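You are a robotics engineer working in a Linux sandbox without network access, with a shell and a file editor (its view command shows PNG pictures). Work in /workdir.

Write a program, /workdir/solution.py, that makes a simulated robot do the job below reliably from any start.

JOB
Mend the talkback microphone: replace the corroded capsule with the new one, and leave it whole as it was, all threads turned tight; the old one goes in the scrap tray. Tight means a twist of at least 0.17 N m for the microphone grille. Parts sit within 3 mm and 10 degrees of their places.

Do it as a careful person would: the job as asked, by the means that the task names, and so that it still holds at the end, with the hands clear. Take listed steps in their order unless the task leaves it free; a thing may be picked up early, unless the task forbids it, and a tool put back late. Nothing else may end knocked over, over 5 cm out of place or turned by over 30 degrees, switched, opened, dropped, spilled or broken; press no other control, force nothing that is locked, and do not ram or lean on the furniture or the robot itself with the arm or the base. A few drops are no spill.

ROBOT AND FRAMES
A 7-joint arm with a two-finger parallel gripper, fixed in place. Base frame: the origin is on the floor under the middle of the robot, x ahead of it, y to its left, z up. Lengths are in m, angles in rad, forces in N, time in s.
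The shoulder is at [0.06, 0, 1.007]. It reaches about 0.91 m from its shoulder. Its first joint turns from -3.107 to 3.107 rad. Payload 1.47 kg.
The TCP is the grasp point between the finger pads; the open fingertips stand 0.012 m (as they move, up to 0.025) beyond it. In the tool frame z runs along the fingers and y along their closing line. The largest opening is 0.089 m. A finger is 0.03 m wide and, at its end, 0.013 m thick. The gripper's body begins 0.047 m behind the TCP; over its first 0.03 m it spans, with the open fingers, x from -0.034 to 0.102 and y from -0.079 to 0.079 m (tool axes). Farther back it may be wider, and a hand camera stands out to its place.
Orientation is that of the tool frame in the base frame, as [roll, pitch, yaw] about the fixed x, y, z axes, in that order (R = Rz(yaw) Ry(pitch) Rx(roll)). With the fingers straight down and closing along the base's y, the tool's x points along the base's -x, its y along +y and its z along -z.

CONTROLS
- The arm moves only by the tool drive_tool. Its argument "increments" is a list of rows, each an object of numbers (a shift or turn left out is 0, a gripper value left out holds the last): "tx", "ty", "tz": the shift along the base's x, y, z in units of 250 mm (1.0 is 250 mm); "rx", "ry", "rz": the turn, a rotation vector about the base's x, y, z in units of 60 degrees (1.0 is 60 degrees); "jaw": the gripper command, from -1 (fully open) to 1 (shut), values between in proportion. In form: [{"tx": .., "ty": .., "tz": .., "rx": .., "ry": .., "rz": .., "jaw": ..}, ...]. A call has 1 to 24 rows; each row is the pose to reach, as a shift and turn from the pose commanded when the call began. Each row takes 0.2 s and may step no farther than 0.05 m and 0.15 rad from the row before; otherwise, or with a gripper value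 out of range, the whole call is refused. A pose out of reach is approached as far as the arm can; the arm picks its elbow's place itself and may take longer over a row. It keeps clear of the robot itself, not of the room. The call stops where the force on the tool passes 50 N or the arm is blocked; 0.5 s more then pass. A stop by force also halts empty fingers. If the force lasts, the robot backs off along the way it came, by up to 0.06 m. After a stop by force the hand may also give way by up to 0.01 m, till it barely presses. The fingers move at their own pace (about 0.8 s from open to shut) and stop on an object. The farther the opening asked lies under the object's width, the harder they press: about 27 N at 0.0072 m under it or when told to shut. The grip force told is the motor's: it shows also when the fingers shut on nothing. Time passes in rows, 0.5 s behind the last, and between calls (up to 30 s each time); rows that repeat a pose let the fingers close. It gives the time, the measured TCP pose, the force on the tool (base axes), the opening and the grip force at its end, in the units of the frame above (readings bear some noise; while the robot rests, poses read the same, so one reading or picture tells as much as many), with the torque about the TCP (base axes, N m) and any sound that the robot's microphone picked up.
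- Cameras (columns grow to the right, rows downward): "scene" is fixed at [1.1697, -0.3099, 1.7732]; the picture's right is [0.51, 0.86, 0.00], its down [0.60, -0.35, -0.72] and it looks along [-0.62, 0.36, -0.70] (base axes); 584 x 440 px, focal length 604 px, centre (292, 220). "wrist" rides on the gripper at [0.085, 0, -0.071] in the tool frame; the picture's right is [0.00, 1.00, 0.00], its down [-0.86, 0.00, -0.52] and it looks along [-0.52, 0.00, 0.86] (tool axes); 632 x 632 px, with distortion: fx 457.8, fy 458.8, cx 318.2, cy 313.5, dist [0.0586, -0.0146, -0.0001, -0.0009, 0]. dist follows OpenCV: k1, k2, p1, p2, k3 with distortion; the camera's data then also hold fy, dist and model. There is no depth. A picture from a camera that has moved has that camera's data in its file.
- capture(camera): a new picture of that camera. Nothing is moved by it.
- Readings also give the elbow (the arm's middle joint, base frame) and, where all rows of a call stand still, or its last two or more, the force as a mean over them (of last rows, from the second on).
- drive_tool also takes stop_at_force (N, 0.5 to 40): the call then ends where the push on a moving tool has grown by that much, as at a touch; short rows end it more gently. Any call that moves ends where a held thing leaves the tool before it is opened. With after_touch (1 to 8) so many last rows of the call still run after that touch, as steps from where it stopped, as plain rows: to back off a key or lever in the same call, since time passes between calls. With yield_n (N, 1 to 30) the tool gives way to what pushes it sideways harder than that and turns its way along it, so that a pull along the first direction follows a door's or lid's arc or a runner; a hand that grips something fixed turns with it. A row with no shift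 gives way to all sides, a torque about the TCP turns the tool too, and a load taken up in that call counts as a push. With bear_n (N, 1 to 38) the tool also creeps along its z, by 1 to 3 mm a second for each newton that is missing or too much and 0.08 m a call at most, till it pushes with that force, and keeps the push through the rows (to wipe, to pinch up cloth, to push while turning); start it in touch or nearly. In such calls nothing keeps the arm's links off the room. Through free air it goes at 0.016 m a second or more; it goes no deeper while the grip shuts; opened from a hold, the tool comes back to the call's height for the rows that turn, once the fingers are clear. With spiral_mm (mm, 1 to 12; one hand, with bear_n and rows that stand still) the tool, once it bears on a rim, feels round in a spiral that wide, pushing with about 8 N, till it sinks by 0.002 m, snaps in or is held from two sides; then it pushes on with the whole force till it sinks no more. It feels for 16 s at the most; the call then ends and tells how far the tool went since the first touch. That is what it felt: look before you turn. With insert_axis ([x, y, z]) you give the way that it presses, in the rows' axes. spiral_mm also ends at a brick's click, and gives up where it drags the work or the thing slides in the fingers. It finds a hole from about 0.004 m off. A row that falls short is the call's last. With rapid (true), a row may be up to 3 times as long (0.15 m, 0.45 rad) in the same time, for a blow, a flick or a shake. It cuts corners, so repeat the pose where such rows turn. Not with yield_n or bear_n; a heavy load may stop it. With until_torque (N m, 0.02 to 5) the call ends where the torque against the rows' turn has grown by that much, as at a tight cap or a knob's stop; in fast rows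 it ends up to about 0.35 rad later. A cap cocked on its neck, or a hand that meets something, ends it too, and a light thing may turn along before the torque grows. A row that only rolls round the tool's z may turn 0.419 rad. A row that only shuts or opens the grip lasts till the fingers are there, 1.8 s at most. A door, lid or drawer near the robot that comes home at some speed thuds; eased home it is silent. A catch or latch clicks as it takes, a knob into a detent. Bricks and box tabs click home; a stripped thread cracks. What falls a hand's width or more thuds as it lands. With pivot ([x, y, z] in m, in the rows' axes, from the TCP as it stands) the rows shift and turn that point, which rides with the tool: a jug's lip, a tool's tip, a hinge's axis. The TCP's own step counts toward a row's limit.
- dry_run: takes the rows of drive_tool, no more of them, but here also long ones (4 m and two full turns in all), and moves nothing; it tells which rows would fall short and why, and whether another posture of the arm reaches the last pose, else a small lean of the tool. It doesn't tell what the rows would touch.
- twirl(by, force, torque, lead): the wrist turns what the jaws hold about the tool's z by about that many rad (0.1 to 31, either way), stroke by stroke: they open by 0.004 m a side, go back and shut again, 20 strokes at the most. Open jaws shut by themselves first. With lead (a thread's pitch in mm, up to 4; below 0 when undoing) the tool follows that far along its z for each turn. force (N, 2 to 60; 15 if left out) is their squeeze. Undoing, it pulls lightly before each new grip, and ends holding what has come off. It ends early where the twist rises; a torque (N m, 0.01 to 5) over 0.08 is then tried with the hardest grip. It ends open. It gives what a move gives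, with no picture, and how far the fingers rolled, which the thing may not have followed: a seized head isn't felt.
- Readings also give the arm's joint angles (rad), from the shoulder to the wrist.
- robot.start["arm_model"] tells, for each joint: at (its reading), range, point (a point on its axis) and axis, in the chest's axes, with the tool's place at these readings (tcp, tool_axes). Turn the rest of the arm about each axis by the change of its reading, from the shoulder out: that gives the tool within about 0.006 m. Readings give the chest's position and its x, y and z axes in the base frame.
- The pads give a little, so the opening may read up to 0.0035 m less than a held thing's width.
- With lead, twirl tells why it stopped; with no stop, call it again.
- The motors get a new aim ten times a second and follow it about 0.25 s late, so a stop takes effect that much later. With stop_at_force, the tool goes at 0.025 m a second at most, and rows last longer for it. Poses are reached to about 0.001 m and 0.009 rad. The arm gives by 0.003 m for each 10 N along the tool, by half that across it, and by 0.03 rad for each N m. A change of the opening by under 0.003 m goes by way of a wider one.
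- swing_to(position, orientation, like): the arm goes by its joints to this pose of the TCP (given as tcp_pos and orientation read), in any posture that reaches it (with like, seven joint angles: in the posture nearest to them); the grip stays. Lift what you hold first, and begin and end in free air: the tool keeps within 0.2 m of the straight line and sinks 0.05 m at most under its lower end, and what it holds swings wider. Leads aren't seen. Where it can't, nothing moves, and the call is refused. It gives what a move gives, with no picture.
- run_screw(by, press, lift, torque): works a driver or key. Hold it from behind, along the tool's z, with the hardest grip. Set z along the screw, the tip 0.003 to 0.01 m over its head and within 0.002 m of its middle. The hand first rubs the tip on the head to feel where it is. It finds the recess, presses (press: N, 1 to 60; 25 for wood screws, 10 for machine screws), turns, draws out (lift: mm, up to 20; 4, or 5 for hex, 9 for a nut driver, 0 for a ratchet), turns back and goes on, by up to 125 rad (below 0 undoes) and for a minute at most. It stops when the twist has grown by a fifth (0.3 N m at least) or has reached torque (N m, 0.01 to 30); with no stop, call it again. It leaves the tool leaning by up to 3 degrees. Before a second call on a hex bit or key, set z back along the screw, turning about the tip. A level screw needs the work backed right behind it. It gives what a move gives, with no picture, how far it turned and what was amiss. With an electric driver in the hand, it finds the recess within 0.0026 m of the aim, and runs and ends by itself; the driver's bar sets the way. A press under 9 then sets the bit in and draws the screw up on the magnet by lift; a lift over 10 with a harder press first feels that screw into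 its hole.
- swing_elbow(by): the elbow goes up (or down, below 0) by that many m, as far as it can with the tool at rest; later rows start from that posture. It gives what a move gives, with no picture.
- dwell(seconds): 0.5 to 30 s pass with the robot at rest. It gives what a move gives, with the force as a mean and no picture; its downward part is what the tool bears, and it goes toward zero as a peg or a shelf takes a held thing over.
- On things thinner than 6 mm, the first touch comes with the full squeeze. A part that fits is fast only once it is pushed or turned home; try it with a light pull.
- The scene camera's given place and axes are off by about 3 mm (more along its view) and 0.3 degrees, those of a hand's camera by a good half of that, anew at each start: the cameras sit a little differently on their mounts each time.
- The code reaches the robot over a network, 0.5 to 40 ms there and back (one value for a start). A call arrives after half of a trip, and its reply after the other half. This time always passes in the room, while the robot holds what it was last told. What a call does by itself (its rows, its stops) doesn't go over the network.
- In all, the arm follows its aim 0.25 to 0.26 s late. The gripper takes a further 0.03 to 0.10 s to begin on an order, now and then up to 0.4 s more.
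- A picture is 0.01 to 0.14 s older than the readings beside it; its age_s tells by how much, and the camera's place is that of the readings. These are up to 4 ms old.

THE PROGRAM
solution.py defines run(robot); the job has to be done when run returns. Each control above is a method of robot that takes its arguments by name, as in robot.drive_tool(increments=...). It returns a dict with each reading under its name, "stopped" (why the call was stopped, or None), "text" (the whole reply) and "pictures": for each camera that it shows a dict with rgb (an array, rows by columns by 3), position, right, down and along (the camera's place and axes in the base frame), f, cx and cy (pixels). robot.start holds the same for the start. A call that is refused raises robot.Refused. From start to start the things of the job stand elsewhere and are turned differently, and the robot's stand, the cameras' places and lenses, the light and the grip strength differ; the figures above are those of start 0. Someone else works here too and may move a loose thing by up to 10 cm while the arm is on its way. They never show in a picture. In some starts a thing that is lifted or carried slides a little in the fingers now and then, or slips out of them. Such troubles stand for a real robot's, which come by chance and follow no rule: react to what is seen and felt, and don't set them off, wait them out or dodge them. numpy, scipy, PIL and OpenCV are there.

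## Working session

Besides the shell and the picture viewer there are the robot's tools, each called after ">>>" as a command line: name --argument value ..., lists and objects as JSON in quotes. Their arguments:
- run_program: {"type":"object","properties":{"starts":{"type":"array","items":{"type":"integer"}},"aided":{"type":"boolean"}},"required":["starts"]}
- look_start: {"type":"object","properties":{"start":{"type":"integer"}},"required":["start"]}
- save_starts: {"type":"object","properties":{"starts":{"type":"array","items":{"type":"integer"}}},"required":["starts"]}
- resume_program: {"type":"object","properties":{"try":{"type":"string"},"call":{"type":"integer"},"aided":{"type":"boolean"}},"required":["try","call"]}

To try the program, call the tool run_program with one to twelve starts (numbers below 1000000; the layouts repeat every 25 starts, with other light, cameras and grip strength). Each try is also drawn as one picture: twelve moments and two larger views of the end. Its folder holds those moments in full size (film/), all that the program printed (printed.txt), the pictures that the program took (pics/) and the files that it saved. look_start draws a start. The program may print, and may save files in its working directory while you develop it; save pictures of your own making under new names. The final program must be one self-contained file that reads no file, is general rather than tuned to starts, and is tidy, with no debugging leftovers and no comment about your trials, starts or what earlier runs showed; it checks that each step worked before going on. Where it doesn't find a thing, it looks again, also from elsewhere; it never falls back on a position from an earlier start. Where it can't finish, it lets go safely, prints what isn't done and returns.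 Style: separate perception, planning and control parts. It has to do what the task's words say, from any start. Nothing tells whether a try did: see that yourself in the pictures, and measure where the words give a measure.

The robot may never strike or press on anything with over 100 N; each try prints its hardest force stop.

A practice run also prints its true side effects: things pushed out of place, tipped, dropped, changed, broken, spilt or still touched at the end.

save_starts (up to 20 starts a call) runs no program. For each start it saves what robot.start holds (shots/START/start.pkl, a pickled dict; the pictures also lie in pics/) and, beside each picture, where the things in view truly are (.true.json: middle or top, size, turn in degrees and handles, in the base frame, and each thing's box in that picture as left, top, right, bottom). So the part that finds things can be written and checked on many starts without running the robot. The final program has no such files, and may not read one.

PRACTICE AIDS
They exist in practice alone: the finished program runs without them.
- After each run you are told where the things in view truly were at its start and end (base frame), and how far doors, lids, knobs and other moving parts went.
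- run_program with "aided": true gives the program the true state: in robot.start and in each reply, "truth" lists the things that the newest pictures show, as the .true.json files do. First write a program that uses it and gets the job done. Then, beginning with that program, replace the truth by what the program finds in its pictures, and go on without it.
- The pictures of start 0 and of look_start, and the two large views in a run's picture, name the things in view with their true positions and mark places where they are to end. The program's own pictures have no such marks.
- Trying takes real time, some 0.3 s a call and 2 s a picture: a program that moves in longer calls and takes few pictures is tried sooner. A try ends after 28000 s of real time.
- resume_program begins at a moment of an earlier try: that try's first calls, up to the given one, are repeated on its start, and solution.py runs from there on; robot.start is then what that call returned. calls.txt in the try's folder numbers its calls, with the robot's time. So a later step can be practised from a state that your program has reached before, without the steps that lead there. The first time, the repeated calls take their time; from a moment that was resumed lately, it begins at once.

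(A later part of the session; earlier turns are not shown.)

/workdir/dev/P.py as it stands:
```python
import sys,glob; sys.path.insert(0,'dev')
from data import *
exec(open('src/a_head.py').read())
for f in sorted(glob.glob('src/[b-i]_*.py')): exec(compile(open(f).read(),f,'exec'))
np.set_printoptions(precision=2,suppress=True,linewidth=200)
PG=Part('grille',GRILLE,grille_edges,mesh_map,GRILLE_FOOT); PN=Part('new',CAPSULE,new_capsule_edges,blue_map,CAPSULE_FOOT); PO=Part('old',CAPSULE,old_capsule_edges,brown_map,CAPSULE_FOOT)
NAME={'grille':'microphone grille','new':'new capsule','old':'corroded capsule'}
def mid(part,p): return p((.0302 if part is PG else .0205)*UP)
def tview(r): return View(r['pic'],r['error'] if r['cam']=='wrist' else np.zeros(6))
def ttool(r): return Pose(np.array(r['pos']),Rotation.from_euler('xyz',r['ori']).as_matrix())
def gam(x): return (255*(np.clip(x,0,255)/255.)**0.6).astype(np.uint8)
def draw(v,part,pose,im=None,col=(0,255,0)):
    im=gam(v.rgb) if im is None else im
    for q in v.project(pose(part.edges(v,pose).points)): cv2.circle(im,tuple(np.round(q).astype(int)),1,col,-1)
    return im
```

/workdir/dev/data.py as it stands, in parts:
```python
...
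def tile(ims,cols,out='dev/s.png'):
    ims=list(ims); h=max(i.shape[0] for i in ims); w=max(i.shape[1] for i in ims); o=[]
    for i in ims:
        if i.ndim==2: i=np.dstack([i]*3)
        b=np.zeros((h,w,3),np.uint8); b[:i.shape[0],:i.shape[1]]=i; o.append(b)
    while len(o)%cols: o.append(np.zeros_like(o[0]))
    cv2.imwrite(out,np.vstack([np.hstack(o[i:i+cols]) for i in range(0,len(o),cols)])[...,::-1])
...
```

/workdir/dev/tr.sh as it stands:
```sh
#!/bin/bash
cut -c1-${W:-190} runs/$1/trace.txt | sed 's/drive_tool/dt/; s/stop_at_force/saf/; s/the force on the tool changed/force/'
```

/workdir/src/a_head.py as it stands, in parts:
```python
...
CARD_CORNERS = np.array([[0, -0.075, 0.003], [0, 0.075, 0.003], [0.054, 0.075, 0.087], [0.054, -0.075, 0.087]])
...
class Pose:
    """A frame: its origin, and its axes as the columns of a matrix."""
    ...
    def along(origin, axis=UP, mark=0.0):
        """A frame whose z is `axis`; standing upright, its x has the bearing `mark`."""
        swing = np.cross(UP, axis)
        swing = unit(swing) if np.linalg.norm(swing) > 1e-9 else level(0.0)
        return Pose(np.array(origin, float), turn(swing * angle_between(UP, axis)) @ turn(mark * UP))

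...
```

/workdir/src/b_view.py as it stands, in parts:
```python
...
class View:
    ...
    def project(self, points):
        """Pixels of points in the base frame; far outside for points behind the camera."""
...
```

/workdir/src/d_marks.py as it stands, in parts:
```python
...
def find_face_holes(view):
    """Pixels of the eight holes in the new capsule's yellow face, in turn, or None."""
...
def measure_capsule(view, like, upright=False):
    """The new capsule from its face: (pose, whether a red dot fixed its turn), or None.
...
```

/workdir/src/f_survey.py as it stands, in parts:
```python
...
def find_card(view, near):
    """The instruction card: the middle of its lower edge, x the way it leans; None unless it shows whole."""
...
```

```bash
cd /workdir && W=190 dev/tr.sh 019_start14 | sed -n 136,200p | cut -c1-160
```

```text
   214 dt 13 {'bear_n': 6} [641.1 281.4 896. ] roll 5.73 lean 0.00 F [-0.4, -0.8, 5.6] Tz -0.03 w 0.0484 [ 0.1  0.8  0.6  1.3 -0.4  1.2]  
   215 dt 1  [641.  281.3 895.9] roll 5.73 lean 0.00 F [-0.4, -1.0, 0.8] Tz 0.03 w 0.0652   
   218 dt 13  [640.8 282.3 890.7] roll 0.54 lean -0.00 F [-1.0, -0.2, -1.6] Tz 0.04 w 0.0652 [ 0.7  0.7 -0.3  1.3  0.2  1.2]  
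   219 dt 1  [639.8 280.9 896.2] roll 0.55 lean -0.01 F [0.2, 0.4, -0.7] Tz 0.01 w 0.0652   
   220 dt 1  [640.9 281.  896. ] roll 0.56 lean 0.00 F [0.5, -0.7, -0.6] Tz -0.01 w 0.0652   
   222 dt 1  [640.9 280.8 896. ] roll 0.56 lean 0.00 F [-0.3, -0.2, -0.3] Tz 0.04 w 0.0482   
   223 dt 3 {'bear_n': 6} [641.1 280.9 895.9] roll 0.56 lean 0.00 F [-2.8, -0.8, 6.1] Tz 0.02 w 0.0482   
   226 dt 13 {'bear_n': 6} [640.9 281.4 895.9] roll 5.73 lean 0.00 F [-1.2, -0.5, 6.2] Tz -0.02 w 0.0482 [ 0.1  0.8  0.6  1.3 -0.4  1.2]  
   227 dt 1  [640.9 281.3 895.9] roll 5.73 lean 0.00 F [-0.6, 0.7, 4.0] Tz 0.01 w 0.0482   
   229 dt 6 {'saf': 20} [640.2 280.2 904.9] roll 5.73 lean 0.00 F [0.5, -0.3, -0.2] Tz 0.02 w 0.0482 [ 0.1  0.7  0.6  1.3 -0.4  1.2]  
   wrench [-0.4  0.  -0.2] 0.005
   233 dt 8 {'saf': 9} [640.5 280.8 945.4] roll 5.74 lean 0.00 F [0.8, 1.4, -0.4] Tz 0.03 w 0.0481 [ 0.1  0.7  0.6  1.2 -0.4  1.3]  
   238 dt 22  [604.3 228.5 954.7] roll 3.31 lean 0.00 F [0.1, 0.0, -0.7] Tz -0.03 w 0.0481 [ 0.2  0.4  0.2  1.5 -0.1  1.2]  
   242 dt 18  [570.7 185.7 955. ] roll 1.22 lean 0.00 F [-0.2, 0.9, -0.4] Tz 0.0 w 0.0481 [ 0.4  0.3 -0.1  1.8  0.   1.1]  
   247 dt 22 {'saf': 8} [569.9 186.3 848.4] roll 1.23 lean -0.00 F [-0.9, 0.7, 0.0] Tz 0.0 w 0.0481 [ 0.4  0.4 -0.1  1.9  0.   0.9]  
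   249 dt 5 {'saf': 8} [570.7 186.5 823.8] roll 1.23 lean 0.00 F [-0.1, -0.1, -0.4] Tz -0.01 w 0.0481 [ 0.4  0.4 -0.1  1.9  0.   0.8]  
   250 dt 1  [571.3 186.6 814.1] roll 1.22 lean 0.00 F [0.5, 0.1, -0.1] Tz 0.0 w 0.0481   
   252 dt 13 {'saf': 3} [570.8 186.7 803.5] roll 1.22 lean 0.00 F [0.3, -0.7, 0.9] Tz -0.04 w 0.0481 [ 0.4  0.5 -0.1  1.9  0.   0.7]  stopped in row 8: the forc
   253 dt 1  [570.8 186.7 803.5] roll 1.22 lean 0.00 F [-0.5, 0.2, 1.2] Tz -0.01 w 0.0692   
   255 dt 10 {'saf': 9} [570.6 186.5 853.8] roll 1.22 lean 0.00 F [-0.9, 0.7, 0.4] Tz -0.02 w 0.0692 [ 0.4  0.4 -0.1  1.9  0.   0.9]  
 > confirm grille
   pic 12
 < confirm at [571. 185. 763.] tilt 0.5 err [-0.3 -1.5  2.7] tilt* 0 dyaw -160
== scrap corroded capsule
   264 dt 1  [570.5 186.8 853.4] roll 1.22 lean 0.01 F [0.1, 0.7, 0.9] Tz 0.0 w 0.0495   
   266 dt 9  [640.3 280.8 944. ] roll 1.29 lean 0.00 F [-0.1, -0.3, 0.5] Tz -0.01 w 0.0495 [ 0.5  0.6 -0.   1.2  0.   1.3]  
   267 dt 1 {'saf': 8} [641.  282.2 944.3] roll 1.30 lean -0.00 F [-0.2, -0.4, 0.0] Tz 0.0 w 0.0495   
 > confirm corroded capsule
   pic 13
 > sight_microphone
 < sight_microphone [640.9 281.6] err [-0.1  0.6] cal [-0.4 -0.5 -0.9  0.4 -0.2 -0. ]
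 < confirm at [640. 281. 859.] tilt 0.1 err [-0.6  0.4  0.1] tilt* 0 dyaw -30
   272 dt 9 {'saf': 6} [640.3 281.  900.2] roll 1.30 lean -0.00 F [0.2, 0.4, 0.8] Tz 0.01 w 0.0495 [ 0.5  0.7 -0.   1.3  0.   1.2]  
   273 dt 1  [640.3 280.8 900.6] roll 1.30 lean -0.00 F [-0.8, -0.2, -0.1] Tz 0.04 w 0.0268   
   274 dt 6 {'saf': 20} [640.2 280.9 913. ] roll 1.30 lean -0.00 F [0.6, 0.1, -0.1] Tz 0.02 w 0.0268 [ 0.5  0.7 -0.   1.3  0.   1.2]  
   wrench [-0.1 -0.3 -0.8] -0.010
   278 dt 8 {'saf': 9} [639.5 280.7 953.1] roll 1.30 lean 0.00 F [0.7, 0.0, -0.2] Tz 0.0 w 0.0268 [ 0.5  0.6 -0.   1.2  0.   1.3]  
   282 dt 13  [598.1  73.3 952.2] roll 1.26 lean 0.00 F [-0.9, -0.1, -0.5] Tz -0.01 w 0.0268 [ 0.3  0.3 -0.2  1.8  0.   1.1]  
   283 dt 1 {'saf': 8} [597.3  73.5 950.3] roll 1.26 lean 0.00 F [-0.2, -0.7, 0.6] Tz 0.0 w 0.0268   
   pic 14
   285 dt 3  [597.7  67.3 950. ] roll 1.44 lean -0.01 F [0.0, -1.2, -0.5] Tz 0.04 w 0.0268   
   290 dt 22 {'saf': 8} [597.5  68.6 841.3] roll 1.45 lean 0.00 F [0.5, 0.6, 0.9] Tz -0.01 w 0.0268 [ 0.2  0.4 -0.1  1.9  0.1  0.8]  
   291 dt 2 {'saf': 8} [597.5  68.5 831.8] roll 1.45 lean 0.00 F [0.3, -0.5, 0.0] Tz -0.03 w 0.0268   
   292 dt 2  [597.5  68.5 820.8] roll 1.45 lean 0.00 F [-0.2, 0.0, -0.4] Tz -0.05 w 0.0268   
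   294 dt 13 {'saf': 3} [598.4  68.5 806.4] roll 1.45 lean 0.00 F [-0.1, -1.0, -0.1] Tz -0.01 w 0.0268 [ 0.2  0.5 -0.1  1.9  0.1  0.8]  stopped in row 10: the f
   296 dt 1  [598.4  68.5 806.3] roll 1.45 lean 0.00 F [-0.3, 0.9, 0.4] Tz 0.0 w 0.0451   
   298 dt 10 {'saf': 9} [597.7  68.7 856.4] roll 1.45 lean 0.00 F [-0.3, -0.6, 0.0] Tz -0.01 w 0.0451 [ 0.3  0.4 -0.1  1.9  0.1  0.9]  
 > confirm corroded capsule
   pic 15
 < confirm at [598.  69. 765.] tilt 0.1 err [-0.5 -0.4  1. ] tilt* 0 dyaw -28
== plug_in new capsule
 > measure_socket
   304 dt 12  [641. 281. 950.] roll 1.44 lean -0.01 F [-0.6, 0.2, 0.7] Tz 0.01 w 0.0451 [ 0.5  0.6 -0.   1.2  0.   1.3]  
   305 dt 1 {'saf': 8} [640.3 282.9 949.3] roll 1.45 lean 0.00 F [-0.4, 0.0, 0.4] Tz -0.04 w 0.0451   
   pic 16
 > sight_microphone
 < sight_microphone [640.8 281.7] err [-0.2  0.7] cal [-0.4 -0.5 -0.9  0.4 -0.2 -0. ]
 > sight_socket
 < sight_socket [640.8 281.7] err [-0.2  0.7] sock [-0.3 -0.3] 29.9 cal [-0.4 -0.5 -0.9  0.4 -0.2 -0. ]
   311 dt 22  [641.7 281.1 949.3] roll 3.88 lean 0.00 F [-0.1, 0.0, -0.7] Tz 0.01 w 0.0451 [ 0.2  0.7  0.4  1.2 -0.2  1.3]  
   312 dt 1  [641.4 281.5 949.4] roll 3.99 lean 0.00 F [1.2, -0.6, -0.1] Tz 0.0 w 0.0451   
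   312 dt 1 {'saf': 8} [640.5 281.1 949.3] roll 3.99 lean -0.01 F [-0.1, 0.4, -1.0] Tz 0.02 w 0.0451   
   pic 17
 > sight_microphone
 < sight_microphone [640.8 281.9] err [-0.2  0.9] sock [-0.3 -0.3] 29.9 cal [-0.4 -0.5 -0.9  0.4 -0.2 -0. ]
```

```bash
cd /workdir && cat > solution.py <<'E'
import numpy as np
def run(robot):
    def show(tag,r,pic=False):
        tr=robot.capture(camera='wrist')['truth'] if pic else []
        print(tag,np.round(np.array(r['tcp_pos'])*1000,1),'F',r['force'],'T',r['wrist_torque'],'w',r['gripper_width'],r.get('heard'),r['stopped'],[(t['name'][:6],t['centre'],t.get('yaw'),t.get('tilt')) for t in tr if t['name'] in ('talkback microphone','microphone grille','corroded capsule')])
    show('s',robot.start,True)
    if robot.start['time']>110:
        for k in range(6):
            show(k,robot.drive_tool(increments=[{'tz':.008*j} for j in range(1,6)],stop_at_force=20),k%2)
    else:
        for k in range(4):
            r=robot.drive_tool(increments=[{'tz':-.008*j} for j in range(1,6)],stop_at_force=4); show(k,r,True)
            if r['stopped']: break
        show('open',robot.drive_tool(increments=[{'jaw':-.5}]),True)
E
```

```text
(no output)
```

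>>> resume_program --try "019_start14" --call 83 --aided true

```text
start 14: the program ran to its end; ended at 132 s after 10 calls; force stops 0; side effects: talk grille is still touched; picture: runs/021_start14/film.png
truly, at the start (base frame, m): talkback microphone middle [0.659, 0.255, 0.812], turned -82.0 degrees; new capsule middle [0.59, 0.418, 0.786], turned -103.0 degrees; microphone grille middle [0.659, 0.255, 0.884], turned -82.0 degrees; talk scrap top [0.596, 0.068, 0.764], turned -91.0 degrees
truly, at the end (base frame, m): talkback microphone middle [0.659, 0.254, 0.812], turned -82.0 degrees; new capsule middle [0.59, 0.418, 0.786], turned -103.0 degrees; microphone grille middle [0.658, 0.255, 0.938], turned -13.0 degrees; corroded capsule middle [0.659, 0.254, 0.879], turned -82.0 degrees; talk scrap top [0.596, 0.068, 0.764], turned -91.0 degrees; white capsule block middle [0.59, 0.418, 0.767], turned -123.0 degrees; scrap tray middle [0.596, 0.068, 0.773], turned -91.0 degrees; tester key middle [0.938, 0.315, 0.782], slid to -0.0 (shut 0.0, open 0.002); duster middle [0.912, 0.142, 0.76]; battery tester middle [0.95, 0.34, 0.775], turned 0.0 degrees; charger switch middle [0.928, 0.528, 0.789], turned to -12.0 degrees (shut -12.0, open 12.0); spring contact middle [0.955, 0.535, 0.793], slid to -0.0 (shut 0.0, open 0.003)
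truly, parts that move: tester key slides from 0 (shut) to 2 (open) mm: -0 at the start, -0 to -0 on the way, -0 at the end; charger switch turns from -12 (shut) to 12 (open) degrees: -12 at the start, -12 to -12 on the way, -12 at the end; spring contact slides from 0 (shut) to 3 (open) mm: -0 at the start, -0 to -0 on the way, -0 at the end
s [658.5 253.9 895.7] F [-2.0, -2.3, 4.9] T [-0.03, 0.07, 0.02] w 0.0493 None None [('talkba', [0.659, 0.254, 0.812], -82.0, 0), ('microp', [0.659, 0.254, 0.887], -13.0, 0)]
0 [658.5 254.2 901.6] F [1.1, -0.7, -0.5] T [-0.01, 0.03, -0.02] w 0.0495 None None []
1 [658.1 254.3 912.2] F [0.8, -0.2, -1.3] T [0.01, 0.0, 0.01] w 0.0489 None None [('talkba', [0.659, 0.254, 0.812], -82.0, 0), ('microp', [0.658, 0.255, 0.898], -13.0, 0)]
2 [658.1 254.1 923.1] F [-0.3, 1.0, -0.1] T [0.01, -0.04, 0.0] w 0.0489 None None []
3 [658.  254.2 932.2] F [0.6, 0.0, -0.1] T [0.02, -0.01, -0.01] w 0.0489 None None [('talkba', [0.659, 0.254, 0.812], -82.0, 0), ('microp', [0.658, 0.254, 0.918], -13.0, 0), ('corrod', [0.659, 0.254, 0.879], -82.0, 0)]
4 [658.3 254.3 942. ] F [-0.2, -0.1, -0.2] T [0.0, 0.0, 0.0] w 0.0489 None None []
5 [658.2 254.5 952.2] F [-0.4, 0.4, 0.0] T [-0.01, -0.02, 0.0] w 0.0489 None None [('talkba', [0.659, 0.254, 0.812], -82.0, 0), ('microp', [0.658, 0.255, 0.938], -13.0, 0), ('corrod', [0.659, 0.254, 0.879], -82.0, 0)]
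```

>>> resume_program --try "019_start14" --call 59 --aided true

```text
start 14: the program ran to its end; ended at 94 s after 5 calls; force stops 0; side effects: none; picture: runs/022_start14/film.png
truly, at the start (base frame, m): talkback microphone middle [0.659, 0.255, 0.812], turned -82.0 degrees; new capsule middle [0.59, 0.418, 0.786], turned -103.0 degrees; microphone grille middle [0.659, 0.255, 0.884], turned -82.0 degrees; talk scrap top [0.596, 0.068, 0.764], turned -91.0 degrees
truly, at the end (base frame, m): talkback microphone middle [0.659, 0.254, 0.812], turned -82.0 degrees; new capsule middle [0.59, 0.418, 0.786], turned -103.0 degrees; microphone grille middle [0.659, 0.254, 0.887], turned 37.0 degrees; talk scrap top [0.596, 0.068, 0.764], turned -91.0 degrees; white capsule block middle [0.59, 0.418, 0.767], turned -123.0 degrees; scrap tray middle [0.596, 0.068, 0.773], turned -91.0 degrees; tester key middle [0.938, 0.315, 0.782], slid to -0.0 (shut 0.0, open 0.002); duster middle [0.912, 0.142, 0.76]; battery tester middle [0.95, 0.34, 0.775], turned 0.0 degrees; charger switch middle [0.928, 0.528, 0.789], turned to -12.0 degrees (shut -12.0, open 12.0)
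truly, parts that move: tester key slides from 0 (shut) to 2 (open) mm: -0 at the start, -0 to -0 on the way, -0 at the end; charger switch turns from -12 (shut) to 12 (open) degrees: -12 at the start, -12 to -12 on the way, -12 at the end
s [658.9 254.5 927.4] F [-0.3, -0.4, -1.2] T [0.01, 0.0, 0.02] w 0.0419 None stopped in row 6: the force on the tool changed by as much as was asked; the commanded pose now lies on the row's line, as far along as the tool got [('talkba', [0.659, 0.254, 0.812], -82.0, 0), ('microp', [0.659, 0.254, 0.887], 37.0, 0)]
0 [658.9 254.5 927.4] F [0.1, -0.6, 0.3] T [-0.02, 0.02, -0.01] w 0.0419 None stopped in row 3: the force on the tool changed by as much as was asked; the commanded pose now lies on the row's line, as far along as the tool got [('talkba', [0.659, 0.254, 0.812], -82.0, 0), ('microp', [0.659, 0.254, 0.887], 37.0, 0)]
open [658.9 254.5 927.5] F [-0.4, -0.2, -0.6] T [0.02, 0.03, -0.01] w 0.0665 None None [('talkba', [0.659, 0.254, 0.812], -82.0, 0), ('microp', [0.659, 0.254, 0.887], 37.0, 0)]
```

```bash
cd /workdir && W=170 dev/tr.sh 019_start22 | awk '/== put_on/{f=1} f' | head -90 | sed 's/ *\[ *[-0-9. ]*\]  / /'
```

```text
== put_on grille
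   214 dt 1  [691.  262.4 943.2] roll 0.64 lean 0.00 F [-1.0, 0.4, 0.5] Tz 0.03 w 0.0732   
   219 dt 22  [636.1 294.5 942.1] roll 3.04 lean -0.00 F [0.1, 0.9, 0.5] Tz 0.0 w 0.0732 
   223 dt 19  [585.5 317.9 943.2] roll 5.22 lean 0.00 F [0.6, -0.5, -0.8] Tz 0.01 w 0.0732 
   228 dt 20 {'saf': 8} [585.3 317.4 846.4] roll 5.22 lean -0.00 F [-0.4, 0.0, -0.3] Tz 0.01 w 0.0732 
 > confirm grille
   pic 18
 < confirm at [585. 318. 760.] tilt 0.9 err [ 0.7 -0.1  0.1] tilt* 0 dyaw 64
   232 dt 9 {'saf': 6} [585.9 317.9 801.8] roll 5.22 lean -0.00 F [0.0, -0.3, 1.1] Tz -0.01 w 0.0732 
   234 dt 1  [585.7 317.9 801.9] roll 5.22 lean -0.00 F [0.7, -0.2, 0.0] Tz -0.01 w 0.0493   
   236 dt 6 {'saf': 20} [585.6 318.1 814.1] roll 5.22 lean -0.00 F [0.2, -1.0, 0.3] Tz 0.0 w 0.0493 
   wrench [ 0.3  0.6 -0.3] -0.010
   240 dt 8 {'saf': 9} [585.3 318.1 853.7] roll 5.22 lean -0.00 F [0.8, -0.6, -0.6] Tz 0.01 w 0.0493 
   243 dt 14  [722.9 256.3 962.6] roll 5.71 lean 0.16 F [-0.7, 0.1, -0.1] Tz -0.01 w 0.0493 
   244 dt 1 {'saf': 8} [722.4 257.2 964.1] roll 5.70 lean 0.16 F [0.3, 0.0, -1.0] Tz 0.01 w 0.0493   
   pic 19
 > sight_microphone
 < sight_microphone [690.1 262. ] err [0.1 0. ] sock [-0.2  0.3] -173.5 cal [ 0.2 -0.6 -1.1  0.2  0.1  0. ]
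 > measure_held
 < measure_held held [ 0.1  0.2 42.1] [  -1.2    0.1 -100. ] at [729. 256. 922.] tilt 8.7 err [0.6 0.1 0.2] tilt* 10 dyaw 64
   249 dt 3  [689.2 262.8 963.1] roll 5.72 lean 0.01 F [0.4, -0.1, -0.1] Tz 0.01 w 0.0493   
   250 dt 3 {'saf': 8} [689.7 260.9 952.2] roll 5.72 lean 0.02 F [0.2, 0.5, -0.5] Tz -0.01 w 0.0493   
   251 dt 1  [689.5 261.8 944. ] roll 5.71 lean 0.01 F [0.2, 1.0, -0.7] Tz -0.01 w 0.0493   
   255 dt 17 {'saf': 3} [690.3 262.  910. ] roll 5.71 lean 0.01 F [0.9, 1.4, 0.1] Tz 0.01 w 0.0493 
   257 dt 17 {'saf': 3} [689.9 261.9 905. ] roll 5.71 lean 0.01 F [-0.2, -0.4, -0.9] Tz -0.01 w 0.0493 stopped in row 9
   260 dt 11 {'saf': 9} [690.4 261.3 955.6] roll 5.71 lean 0.01 F [0.5, 0.3, 0.9] Tz 0.0 w 0.0493 
   261 dt 3  [720.8 256.5 964.5] roll 5.71 lean 0.17 F [-0.2, -0.1, -0.8] Tz 0.0 w 0.0493   
   262 dt 1 {'saf': 8} [722.1 256.1 962.6] roll 5.70 lean 0.16 F [0.2, -0.8, -0.5] Tz 0.02 w 0.0493   
   pic 20
 > sight_microphone
 < sight_microphone [690.3 262.2] err [0.3 0.2] sock [-0.2  0.3] -173.5 cal [ 0.2 -0.6 -1.1  0.2  0.1  0. ]
 > measure_held
 < measure_held held [-0.   0.3 42.1] [  -1.3    0.3 -100. ] at [729. 255. 920.] tilt 8.4 err [ 0.2  0.2 -0.8] tilt* 9 dyaw 64
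   266 dt 3  [690.5 262.2 962. ] roll 5.71 lean 0.01 F [-0.7, -0.5, -0.5] Tz -0.01 w 0.0493   
   267 dt 2 {'saf': 8} [689.6 262.1 953. ] roll 5.71 lean 0.01 F [0.1, -0.3, -0.6] Tz -0.01 w 0.0493   
   268 dt 1  [690.  261.6 943.1] roll 5.72 lean 0.02 F [0.4, -0.5, 0.1] Tz -0.01 w 0.0493   
   269 dt 1  [689.5 262.2 942.3] roll 5.71 lean 0.01 F [0.0, 0.9, -0.3] Tz 0.0 w 0.0493   
   273 dt 17 {'saf': 3} [689.6 261.9 909.5] roll 5.71 lean 0.01 F [0.8, 0.2, -0.3] Tz 0.01 w 0.0493 
   275 dt 17 {'saf': 3} [689.3 262.2 905.1] roll 5.71 lean 0.01 F [0.4, -0.6, 0.0] Tz 0.05 w 0.0493 stopped in row 7: t
   277 dt 11 {'saf': 9} [689.9 262.  956.3] roll 5.71 lean 0.01 F [-0.2, 0.9, 0.1] Tz 0.0 w 0.0493 
   279 dt 3  [721.7 256.5 963.2] roll 5.71 lean 0.16 F [0.5, -0.2, 0.2] Tz -0.01 w 0.0493   
   280 dt 1 {'saf': 8} [721.6 256.4 962.4] roll 5.71 lean 0.16 F [-0.3, 1.1, -0.5] Tz 0.01 w 0.0493   
   pic 21
 > sight_microphone
 < sight_microphone [690.3 262.3] err [0.3 0.3] sock [-0.2  0.3] -173.5 cal [ 0.2 -0.6 -1.1  0.2  0.1  0. ]
 > measure_held
 < measure_held held [ 0.1  0.4 42.1] [  -1.3    0.2 -100. ] at [728. 256. 921.] tilt 8.4 err [ 0.9  0.5 -0.2] tilt* 9 dyaw 64
   284 dt 3  [689.7 261.7 962.4] roll 5.72 lean 0.01 F [0.6, -0.9, 0.1] Tz 0.03 w 0.0493   
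   285 dt 3 {'saf': 8} [689.6 261.9 952.3] roll 5.71 lean 0.01 F [1.3, 0.5, -1.0] Tz 0.01 w 0.0493   
   285 dt 1  [689.7 261.8 943.2] roll 5.72 lean 0.01 F [-0.4, -0.4, 0.0] Tz -0.02 w 0.0493   
   289 dt 17 {'saf': 3} [690.  262.  910.3] roll 5.72 lean 0.01 F [-0.2, -0.5, -0.4] Tz -0.01 w 0.0493 
   292 dt 17 {'saf': 3} [689.7 261.8 904.5] roll 5.72 lean 0.01 F [-1.0, -0.2, -0.8] Tz 0.01 w 0.0493 stopped in row 9:
   294 dt 11 {'saf': 9} [690.  262.  955.5] roll 5.72 lean 0.01 F [-1.1, 0.2, -0.8] Tz 0.02 w 0.0493 
 !  put_on the grille does not go down to its thread
   297 dt 8  [584.1 316.1 955. ] roll 5.73 lean 0.02 F [-0.2, 0.3, -0.8] Tz 0.0 w 0.0493 
   302 dt 22 {'saf': 8} [585.2 317.6 847.9] roll 5.74 lean 0.01 F [-0.8, 0.0, -0.7] Tz 0.0 w 0.0493 
   303 dt 4 {'saf': 8} [584.2 317.1 828.2] roll 5.74 lean 0.01 F [0.4, 0.0, 0.7] Tz 0.0 w 0.0493 
   304 dt 2  [585.3 316.4 817.2] roll 5.74 lean 0.01 F [-0.5, -0.1, -0.5] Tz 0.0 w 0.0493   
   306 dt 13 {'saf': 3} [585.2 316.1 802. ] roll 5.74 lean 0.01 F [-0.3, 1.2, 0.4] Tz -0.03 w 0.0493 stopped in row 10:
   307 dt 1  [585.2 316.1 802. ] roll 5.74 lean 0.01 F [0.1, -1.3, 0.0] Tz 0.0 w 0.0697   
   310 dt 10 {'saf': 9} [585.6 316.5 852.4] roll 5.74 lean 0.01 F [0.2, 0.0, 1.1] Tz 0.05 w 0.0697 
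 > confirm grille
   pic 22
 < confirm at [585. 316. 760.] tilt 0.7 err [0.6 0.5 0.4] tilt* 0 dyaw 63
== put_on grille
   315 dt 1  [585.5 316.6 852.2] roll 5.73 lean 0.01 F [0.3, -0.7, 0.5] Tz 0.02 w 0.0736   
   316 dt 2  [585.4 316.6 852.1] roll 5.74 lean 0.01 F [-0.8, -0.1, -0.3] Tz 0.0 w 0.0736   
   317 dt 2 {'saf': 8} [585.1 316.2 846.6] roll 5.75 lean 0.00 F [0.4, 0.0, -0.4] Tz 0.01 w 0.0736   
 > confirm grille
   pic 23
 < confirm at [585. 316. 760.] tilt 0.8 err [0.3 0.2 0.4] tilt* 0 dyaw 62
   322 dt 9 {'saf': 6} [585.7 315.9 801.9] roll 5.75 lean -0.00 F [-0.1, -0.6, -0.1] Tz -0.01 w 0.0736 
   323 dt 1  [585.7 315.9 802.1] roll 5.75 lean 0.00 F [0.0, -0.9, 0.3] Tz -0.01 w 0.05   
   325 dt 6 {'saf': 20} [585.6 316.4 814.3] roll 5.75 lean -0.00 F [0.3, 0.3, -0.6] Tz -0.04 w 0.05 
   wrench [ 0.4 -0.3 -0.2] -0.010
   329 dt 8 {'saf': 9} [585.5 315.9 854.5] roll 5.75 lean -0.00 F [0.8, -0.7, -1.6] Tz 0.0 w 0.05 
   333 dt 14  [722.9 256.8 962.5] roll 5.71 lean 0.17 F [-0.1, -0.1, -0.3] Tz 0.0 w 0.0486 
   333 dt 1 {'saf': 8} [723.  256.4 963.5] roll 5.70 lean 0.16 F [0.0, -0.4, -0.5] Tz 0.01 w 0.0486   
   pic 24
 > sight_microphone
 < sight_microphone [690.3 262.1] err [0.3 0.1] sock [-0.2  0.3] -173.5 cal [ 0.2 -0.6 -1.1  0.2  0.1  0. ]
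 > measure_held
 < measure_held held [ 0.4  0.1 42.5] [  -1.6    0.6 -100. ] at [729. 256. 921.] tilt 8.4 err [ 1.   0.6 -0.7] tilt* 9 dyaw 56
   337 dt 3  [689.7 262.  963.1] roll 5.72 lean 0.01 F [0.3, -1.3, -0.4] Tz 0.0 w 0.0486   
   338 dt 3 {'saf': 8} [690.  262.4 952.3] roll 5.71 lean 0.02 F [-0.1, 0.3, -1.1] Tz 0.04 w 0.0486   
   339 dt 1  [690.  260.5 943.9] roll 5.71 lean 0.02 F [0.4, 0.5, 0.2] Tz -0.01 w 0.0486   
   340 dt 1  [689.8 261.8 943.4] roll 5.71 lean 0.01 F [0.4, 0.2, -0.4] Tz -0.01 w 0.0486   
   344 dt 17 {'saf': 3} [690.2 262.  910.8] roll 5.71 lean 0.01 F [0.1, 0.2, 0.6] Tz 0.04 w 0.0486 
   346 dt 17 {'saf': 3} [690.2 261.9 899.4] roll 5.71 lean 0.01 F [0.3, -0.2, -2.5] Tz -0.01 w 0.0486 stopped in row 12
   348 dt 1  [690.2 261.9 899.5] roll 5.71 lean 0.01 F [0.6, 0.5, 0.3] Tz 0.02 w 0.0648   
```

```bash
cd /workdir && W=200 dev/tr.sh 019_start18 | awk '/> measure_new/{f=1} f' | head -70
```

```text
 > measure_new
   177 dt 1  [ 642.2 -324.2  949.7] roll 2.23 lean 0.00 F [0.2, 0.2, -0.2] Tz -0.01 w 0.06   
   186 dt 22  [ 660.3 -252.   950.2] roll 4.30 lean 0.25 F [0.7, -0.1, -0.2] Tz 0.02 w 0.06 [-0.3  0.8  0.   0.9 -0.2  1.5]  
   189 dt 12  [ 715.6 -222.7  949.8] roll 5.66 lean 0.40 F [0.0, -0.8, -0.5] Tz -0.01 w 0.06 [-0.5  0.6  0.2  1.4 -0.5  0.9]  
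   194 dt 22 {'saf': 8} [ 778.5 -244.8  864.7] roll 5.67 lean 0.40 F [-0.8, -0.2, 0.1] Tz -0.01 w 0.06 [-0.4  0.9  0.2  1.1 -0.5  0.9]  
   196 dt 4 {'saf': 8} [ 789.9 -248.   849.4] roll 5.67 lean 0.40 F [0.3, 0.6, 0.7] Tz 0.01 w 0.06 [-0.4  1.   0.2  1.  -0.5  0.9]  
   pic 13
 !  measure_new the new capsule does not show clearly
 !  plug_in the new capsule does not show clearly
   199 dt 1  [ 789.8 -248.3  849.2] roll 5.67 lean 0.39 F [0.9, -0.1, -0.6] Tz 0.01 w 0.0751   
   202 dt 12 {'saf': 12} [ 791.8 -247.2  908.2] roll 5.67 lean 0.39 F [0.6, 0.3, 0.3] Tz 0.03 w 0.075 [-0.4  1.   0.2  0.9 -0.5  1. ]  
== search new capsule
   203 dt 1  [ 791.3 -247.5  908.3] roll 5.67 lean 0.39 F [0.0, -0.8, 0.5] Tz -0.01 w 0.0889   
   209 dt 16  [ 470.6 -159.6 1101. ] roll 5.69 lean 0.00 F [-0.5, -0.7, -0.1] Tz 0.0 w 0.0889 [-0.6 -0.1  0.2  1.8  0.   1.5]  
   213 dt 16 {'saf': 8} [ 545.4 -184.4 1099.7] roll 5.68 lean 0.00 F [-0.5, 0.6, -0.2] Tz -0.01 w 0.0889 [-0.6  0.2  0.3  1.5 -0.   1.5]  
   pic 14
 > inspect new capsule
   222 dt 20  [ 740.  -289.8 1100.2] roll 3.84 lean -0.60 F [-1.3, 0.2, 0.1] Tz 0.01 w 0.0889 [-0.6  0.6  0.1  1.   0.4  1.1]  
   227 dt 22 {'saf': 8} [ 756.4 -297.   992.6] roll 3.83 lean -0.60 F [0.0, 0.2, 0.0] Tz 0.01 w 0.0889 [-0.6  0.7  0.1  1.2  0.4  0.8]  
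   232 dt 22 {'saf': 8} [ 772.3 -303.9  886.2] roll 3.83 lean -0.60 F [0.4, 1.0, -0.5] Tz 0.01 w 0.0889 [-0.6  0.9  0.1  1.2  0.4  0.6]  
   233 dt 5 {'saf': 8} [ 775.8 -305.3  860.3] roll 3.83 lean -0.60 F [0.2, 0.2, 0.1] Tz -0.01 w 0.0889 [-0.6  0.9  0.1  1.2  0.4  0.6]  
   pic 15
   238 dt 10  [ 797.6 -253.4  863.7] roll 2.50 lean -0.60 F [0.4, -0.5, 1.2] Tz 0.01 w 0.0889 [ 0.1  1.  -0.7  1.2  0.3  0.6]  
   239 dt 1 {'saf': 8} [ 795.6 -252.2  863.5] roll 2.49 lean -0.60 F [-0.3, 0.7, -0.1] Tz 0.02 w 0.0889   
   pic 16
 < inspect at [ 823. -289.  766.] tilt 1.4 err [ 0.8 -0.3  0.5] tilt* 0 dyaw 172
 < search at [ 823. -289.  766.] tilt 1.4 err [ 0.8 -0.3  0.5] tilt* 0 dyaw 172
== plug_in new capsule
 > measure_socket
   245 dt 9  [ 640.8 -325.2  948.8] roll 2.49 lean -0.00 F [-0.9, -0.8, -0.1] Tz -0.03 w 0.0889 [-0.2  0.8 -0.6  1.   0.4  1.4]  
   246 dt 1 {'saf': 8} [ 643.  -324.9  949.5] roll 2.49 lean -0.00 F [0.6, -0.4, -0.4] Tz -0.01 w 0.0889   
   pic 17
 > sight_microphone
 < sight_microphone [ 642.2 -324.8] err [ 0.2 -0.8] sock [-0.4 -0.1] 138.4 cal [ 1.4 -2.3 -3.  -4.  -0.4 -0.3]
 > sight_socket
 < sight_socket [ 642.2 -324.8] err [ 0.2 -0.8] sock [-0.3  0. ] 138.4 cal [ 1.4 -2.3 -3.  -4.  -0.4 -0.3]
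   252 dt 22  [ 642.4 -323.8  949.2] roll 4.91 lean 0.00 F [0.1, -0.4, 0.6] Tz 0.02 w 0.0889 [-0.4  0.8 -0.2  1.   0.1  1.4]  
   253 dt 1  [ 642.4 -323.7  949.2] roll 5.03 lean 0.00 F [0.2, 0.5, 0.9] Tz 0.06 w 0.0889   
   253 dt 1 {'saf': 8} [ 642.3 -325.8  949.6] roll 5.03 lean -0.01 F [-0.6, 0.5, -0.2] Tz -0.01 w 0.0889   
   pic 18
 > sight_microphone
 < sight_microphone [ 642.1 -324.8] err [ 0.1 -0.8] sock [-0.3  0. ] 138.4 cal [ 1.4 -2.3 -3.  -4.  -0.4 -0.3]
 > sight_socket
 < sight_socket [ 642.1 -324.8] err [ 0.1 -0.8] sock [ 0. -0.] 138.1 cal [ 1.4 -2.3 -3.  -4.  -0.4 -0.3]
 < measure_socket [ 642.1 -324.8] err [ 0.1 -0.8] sock [-0.1 -0. ] 138.1 cal [ 1.2 -2.3 -3.  -3.9  0.  -0.1]
 > measure_new
   259 dt 10  [ 782.4 -241.5  950.2] roll 5.67 lean 0.41 F [0.1, 0.2, -0.7] Tz -0.03 w 0.0889 [-0.2  0.9 -0.2  0.9 -0.1  1. ]  
   263 dt 21 {'saf': 8} [ 783.1 -243.6  848.1] roll 5.67 lean 0.40 F [-1.0, -0.1, 0.3] Tz 0.02 w 0.0889 [-0.2  1.  -0.1  1.1 -0.2  0.8]  
   pic 19
 !  measure_new the new capsule does not show clearly
 !  plug_in the new capsule does not show clearly
   268 dt 12 {'saf': 12} [ 783.  -243.6  909. ] roll 5.67 lean 0.40 F [0.6, 0.1, 0.0] Tz 0.03 w 0.0889 [-0.2  0.9 -0.1  1.  -0.1  0.9]  
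== search new capsule
   268 dt 1  [ 783.  -243.6  908.7] roll 5.67 lean 0.40 F [0.9, 0.5, -0.3] Tz 0.03 w 0.0889   
   274 dt 16  [ 509.4 -170.  1098.8] roll 5.68 lean -0.01 F [-0.4, -0.2, 0.5] Tz -0.01 w 0.0889 [-0.2  0.  -0.2  1.6  0.   1.5]  
   276 dt 9 {'saf': 8} [ 544.3 -186.  1100.7] roll 5.69 lean -0.01 F [0.3, -0.6, 0.3] Tz 0.02 w 0.0889 [-0.2  0.2 -0.2  1.5  0.   1.5]  
   pic 20
 > inspect new capsule
   286 dt 20  [ 752.5 -295.6 1100.7] roll 3.84 lean -0.60 F [0.4, -0.4, 0.1] Tz -0.03 w 0.0889 [-0.4  0.7 -0.3  0.8  0.6  1.2]  
   291 dt 22 {'saf': 8} [ 768.5 -302.   993.1] roll 3.84 lean -0.60 F [-0.3, 0.0, 0.3] Tz 0.02 w 0.0889 [-0.3  0.8 -0.3  1.1  0.7  0.9]  
   296 dt 22 {'saf': 8} [ 786.  -310.1  887.7] roll 3.83 lean -0.60 F [0.2, -0.5, 0.4] Tz 0.0 w 0.0889 [-0.3  0.9 -0.2  1.   0.8  0.8]  
   297 dt 5 {'saf': 8} [ 790.7 -311.5  863.5] roll 3.83 lean -0.60 F [0.8, -0.6, 0.0] Tz -0.02 w 0.0889 [-0.4  1.  -0.2  1.   0.8  0.8]  
   pic 21
   302 dt 10  [ 806.9 -258.4  862.1] roll 2.50 lean -0.60 F [1.4, -0.2, -0.7] Tz 0.01 w 0.0889 [ 0.2  1.2 -0.9  1.1  0.6  0.7]  
   303 dt 1 {'saf': 8} [ 808.6 -258.5  862.7] roll 2.49 lean -0.60 F [-0.3, 0.5, 0.3] Tz -0.01 w 0.0889   
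   pic 22
 < inspect at [ 826. -290.  823.] tilt 173.4 err [ 1.5 -0.6 16.3] tilt* 0 dyaw 170
 < search at [ 826. -290.  823.] tilt 173.4 err [ 1.5 -0.6 16.3] tilt* 0 dyaw 170
== stand_up new capsule
 !  stand_up there is no way to take the new capsule
```

```bash
cd /workdir && cat > dev/t5.py <<'E'
exec(open('dev/P.py').read())
rs=run('runs/019_start18')
ims=[]
for k in (3,13,19,21,22):
    r=rs[k-2]; v=tview(r); im=gam(v.rgb).copy(); px=find_face_holes(v); print(k,px is not None, measure_capsule(v,Pose.along([.822,-.289,.766]),True))
    if k==3:
        c=find_card(v,np.array([.641,-.324,.76])); print(c); cv2.polylines(im,[v.project(c(CARD_CORNERS)).astype(np.int32)],True,(0,255,0),2)
    ims.append(im)
tile(ims,3)
E
python3 dev/t5.py; grep -n " 25[4-7]\.\| 26[0]\." runs/019_start22/calls.txt
```

```text
3 False None
Pose(origin=array([ 0.58, -0.49,  0.76]), axes=array([[ 0.7 ,  0.71,  0.  ],
       [-0.71,  0.7 ,  0.  ],
       [ 0.  ,  0.  ,  1.  ]]))
13 False None
19 False None
21 True (Pose(origin=array([ 0.82, -0.29,  0.77]), axes=array([[ 0.98, -0.18,  0.  ],
       [ 0.18,  0.98,  0.  ],
       [ 0.  ,  0.  ,  1.  ]])), False)
22 True (Pose(origin=array([ 0.82, -0.29,  0.77]), axes=array([[ 0.98, -0.18,  0.  ],
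       [ 0.18,  0.98,  0.  ],
       [ 0.  ,  0.  ,  1.  ]])), False)
169:169 254.7 s drive_tool
170:170 257.0 s drive_tool
173:173 260.9 s drive_tool
```

View /workdir/dev/s.png

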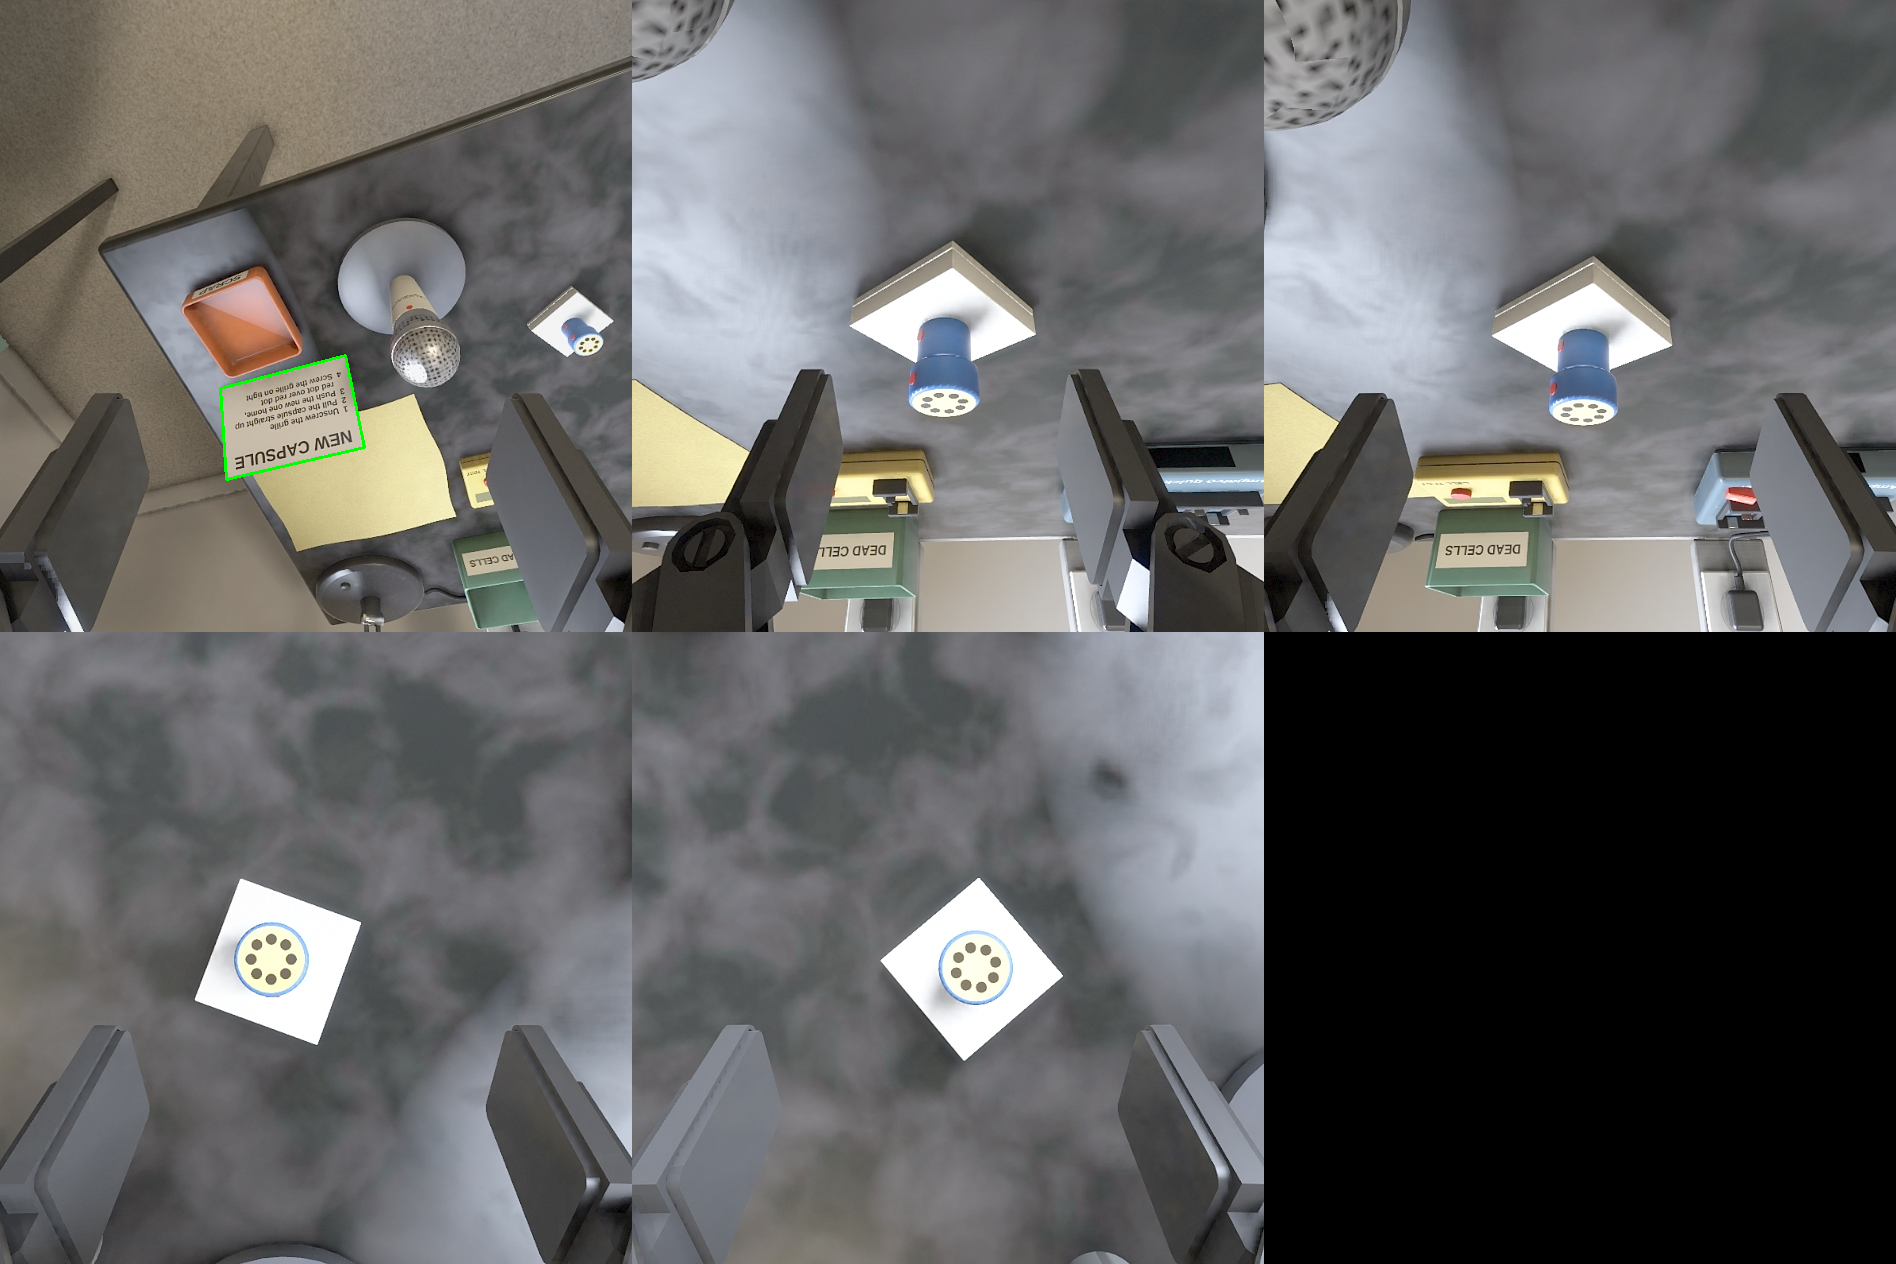

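```bash
cd /workdir && cat > solution.py <<'E'
import numpy as np
def run(robot):
    def show(tag,r,pic=False):
        tr=robot.capture(camera='wrist')['truth'] if pic else []
        print(tag,np.round(np.array(r['tcp_pos'])*1000,1),'F',r['force'],'T',r['wrist_torque'],'w',r['gripper_width'],r.get('heard'),(r['stopped'] or '')[:200],[(t['name'][:6],t['centre'],t.get('yaw'),t.get('tilt')) for t in tr if t['name'] in ('talkback microphone','microphone grille','corroded capsule')])
    show('s',robot.start,True)
    r=robot.drive_tool(increments=[{}]*3,bear_n=4); show('press',r,True)
    r=robot.drive_tool(increments=[{'rz':.2*k} for k in range(1,4)],bear_n=4); show('back',r,True)
    r=robot.drive_tool(increments=[{}]*3,bear_n=6,spiral_mm=2,insert_axis=[0,0,-1]); show('spiral',r,True); print(r['time'],r['text'][-300:])
E
```

```text
(no output)
```

>>> resume_program --try "019_start22" --call 170 --aided true

```text
start 22: the program ran to its end; ended at 264 s after 7 calls; force stops 0; side effects: talk grille is still touched; picture: runs/023_start22/film.png
truly, at the start (base frame, m): talkback microphone middle [0.69, 0.262, 0.812], turned -83.0 degrees; new capsule middle [0.618, 0.415, 0.786], turned -47.0 degrees; microphone grille middle [0.69, 0.262, 0.884], turned -83.0 degrees; talk scrap top [0.625, 0.095, 0.764], turned -68.0 degrees; scrap tray middle [0.625, 0.095, 0.773], turned -68.0 degrees
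truly, at the end (base frame, m): talkback microphone middle [0.69, 0.262, 0.812], turned -78.0 degrees; microphone grille middle [0.69, 0.262, 0.887], turned 60.0 degrees; corroded capsule middle [0.625, 0.098, 0.784], turned -134.0 degrees; talk scrap top [0.625, 0.095, 0.764], turned -68.0 degrees; white capsule block middle [0.618, 0.415, 0.767], turned -67.0 degrees; scrap tray middle [0.625, 0.095, 0.773], turned -68.0 degrees; tester key middle [0.938, 0.315, 0.782], slid to -0.0 (shut 0.0, open 0.002); spring contact middle [0.925, 0.37, 0.787], slid to -0.0 (shut 0.0, open 0.003); duster middle [0.912, 0.142, 0.76]; battery tester middle [0.95, 0.34, 0.775], turned 0.0 degrees; charger switch middle [0.928, 0.528, 0.789], turned to -12.0 degrees (shut -12.0, open 12.0)
truly, parts that move: charger switch turns from -12 (shut) to 12 (open) degrees: -12 at the start, -12 to -12 on the way, -12 at the end; tester key slides from 0 (shut) to 2 (open) mm: -0 at the start, -0 to -0 on the way, -0 at the end; spring contact slides from 0 (shut) to 3 (open) mm: -0 at the start, -0 to -0 on the way, -0 at the end
s [690.  262.1 913.6] F [-0.3, -0.2, -0.1] T [-0.05, 0.01, -0.01] w 0.0499 None stopped in row 13: the force on the tool changed by as much as was asked; the commanded pose now lies on the row's line, as far along as the tool got [('talkba', [0.69, 0.262, 0.812], -83.0, 0), ('microp', [0.69, 0.262, 0.887], 54.0, 0)]
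press [690.  262.1 913.6] F [-2.0, -1.1, 5.3] T [-0.06, 0.08, 0.0] w 0.0499 None  [('talkba', [0.69, 0.262, 0.812], -83.0, 0), ('microp', [0.69, 0.262, 0.887], 54.0, 0)]
back [690.6 261.8 911.6] F [0.0, 0.4, 2.0] T [0.03, 0.01, -0.51] w 0.0497 None  [('talkba', [0.69, 0.262, 0.812], -79.0, 0), ('microp', [0.69, 0.262, 0.887], 59.0, 0)]
spiral [691.1 262.2 911.2] F [2.2, -0.2, 1.4] T [-0.03, 0.04, -0.01] w 0.0498 None stopped in row 3: it sank and bears again, or is held from two sides; the commanded pose is now the measured one [('talkba', [0.69, 0.262, 0.812], -78.0, 0), ('microp', [0.69, 0.262, 0.887], 60.0, 0)]
263.9 z of: [6.283, 0.0]
the tool went since the first touch: [0.0006, 0.0004, -0.0005]
chest position: [-0.0001, 0.0001, 1.0071]
chest axes: [[1.0, 0.0, 0.0], [0.0, 1.0, 0.0], [0.0, 0.0, 1.0]]
stopped in row 3: it sank and bears again, or is held from two sides; the commanded pose is now the measured one
```

```bash
cd /workdir && cat > solution.py <<'E'
import numpy as np
def run(robot):
    def show(tag,r,pic=False):
        tr=robot.capture(camera='wrist')['truth'] if pic else []
        print(tag,np.round(np.array(r['tcp_pos'])*1000,1),'F',r['force'],'T',r['wrist_torque'],'w',r['gripper_width'],r.get('heard'),(r['stopped'] or '')[:30],[(t['name'][:6],t['centre'],t.get('yaw'),t.get('tilt')) for t in tr if t['name'] in ('microphone grille',)])
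    r=robot.start; show('s',r,True)
    z=r['tcp_pos'][2]
    if z>.915:
        r=robot.drive_tool(increments=[{'tz':(.913-z)*4*k/20} for k in range(1,21)],stop_at_force=3); show('d',r,True)
    for k in range(9):
        r=robot.drive_tool(increments=[{'tz':-.0015*4}]); show(k,r,True)
        if abs(r['force'][2])>8: break
E
```

```text
(no output)
```

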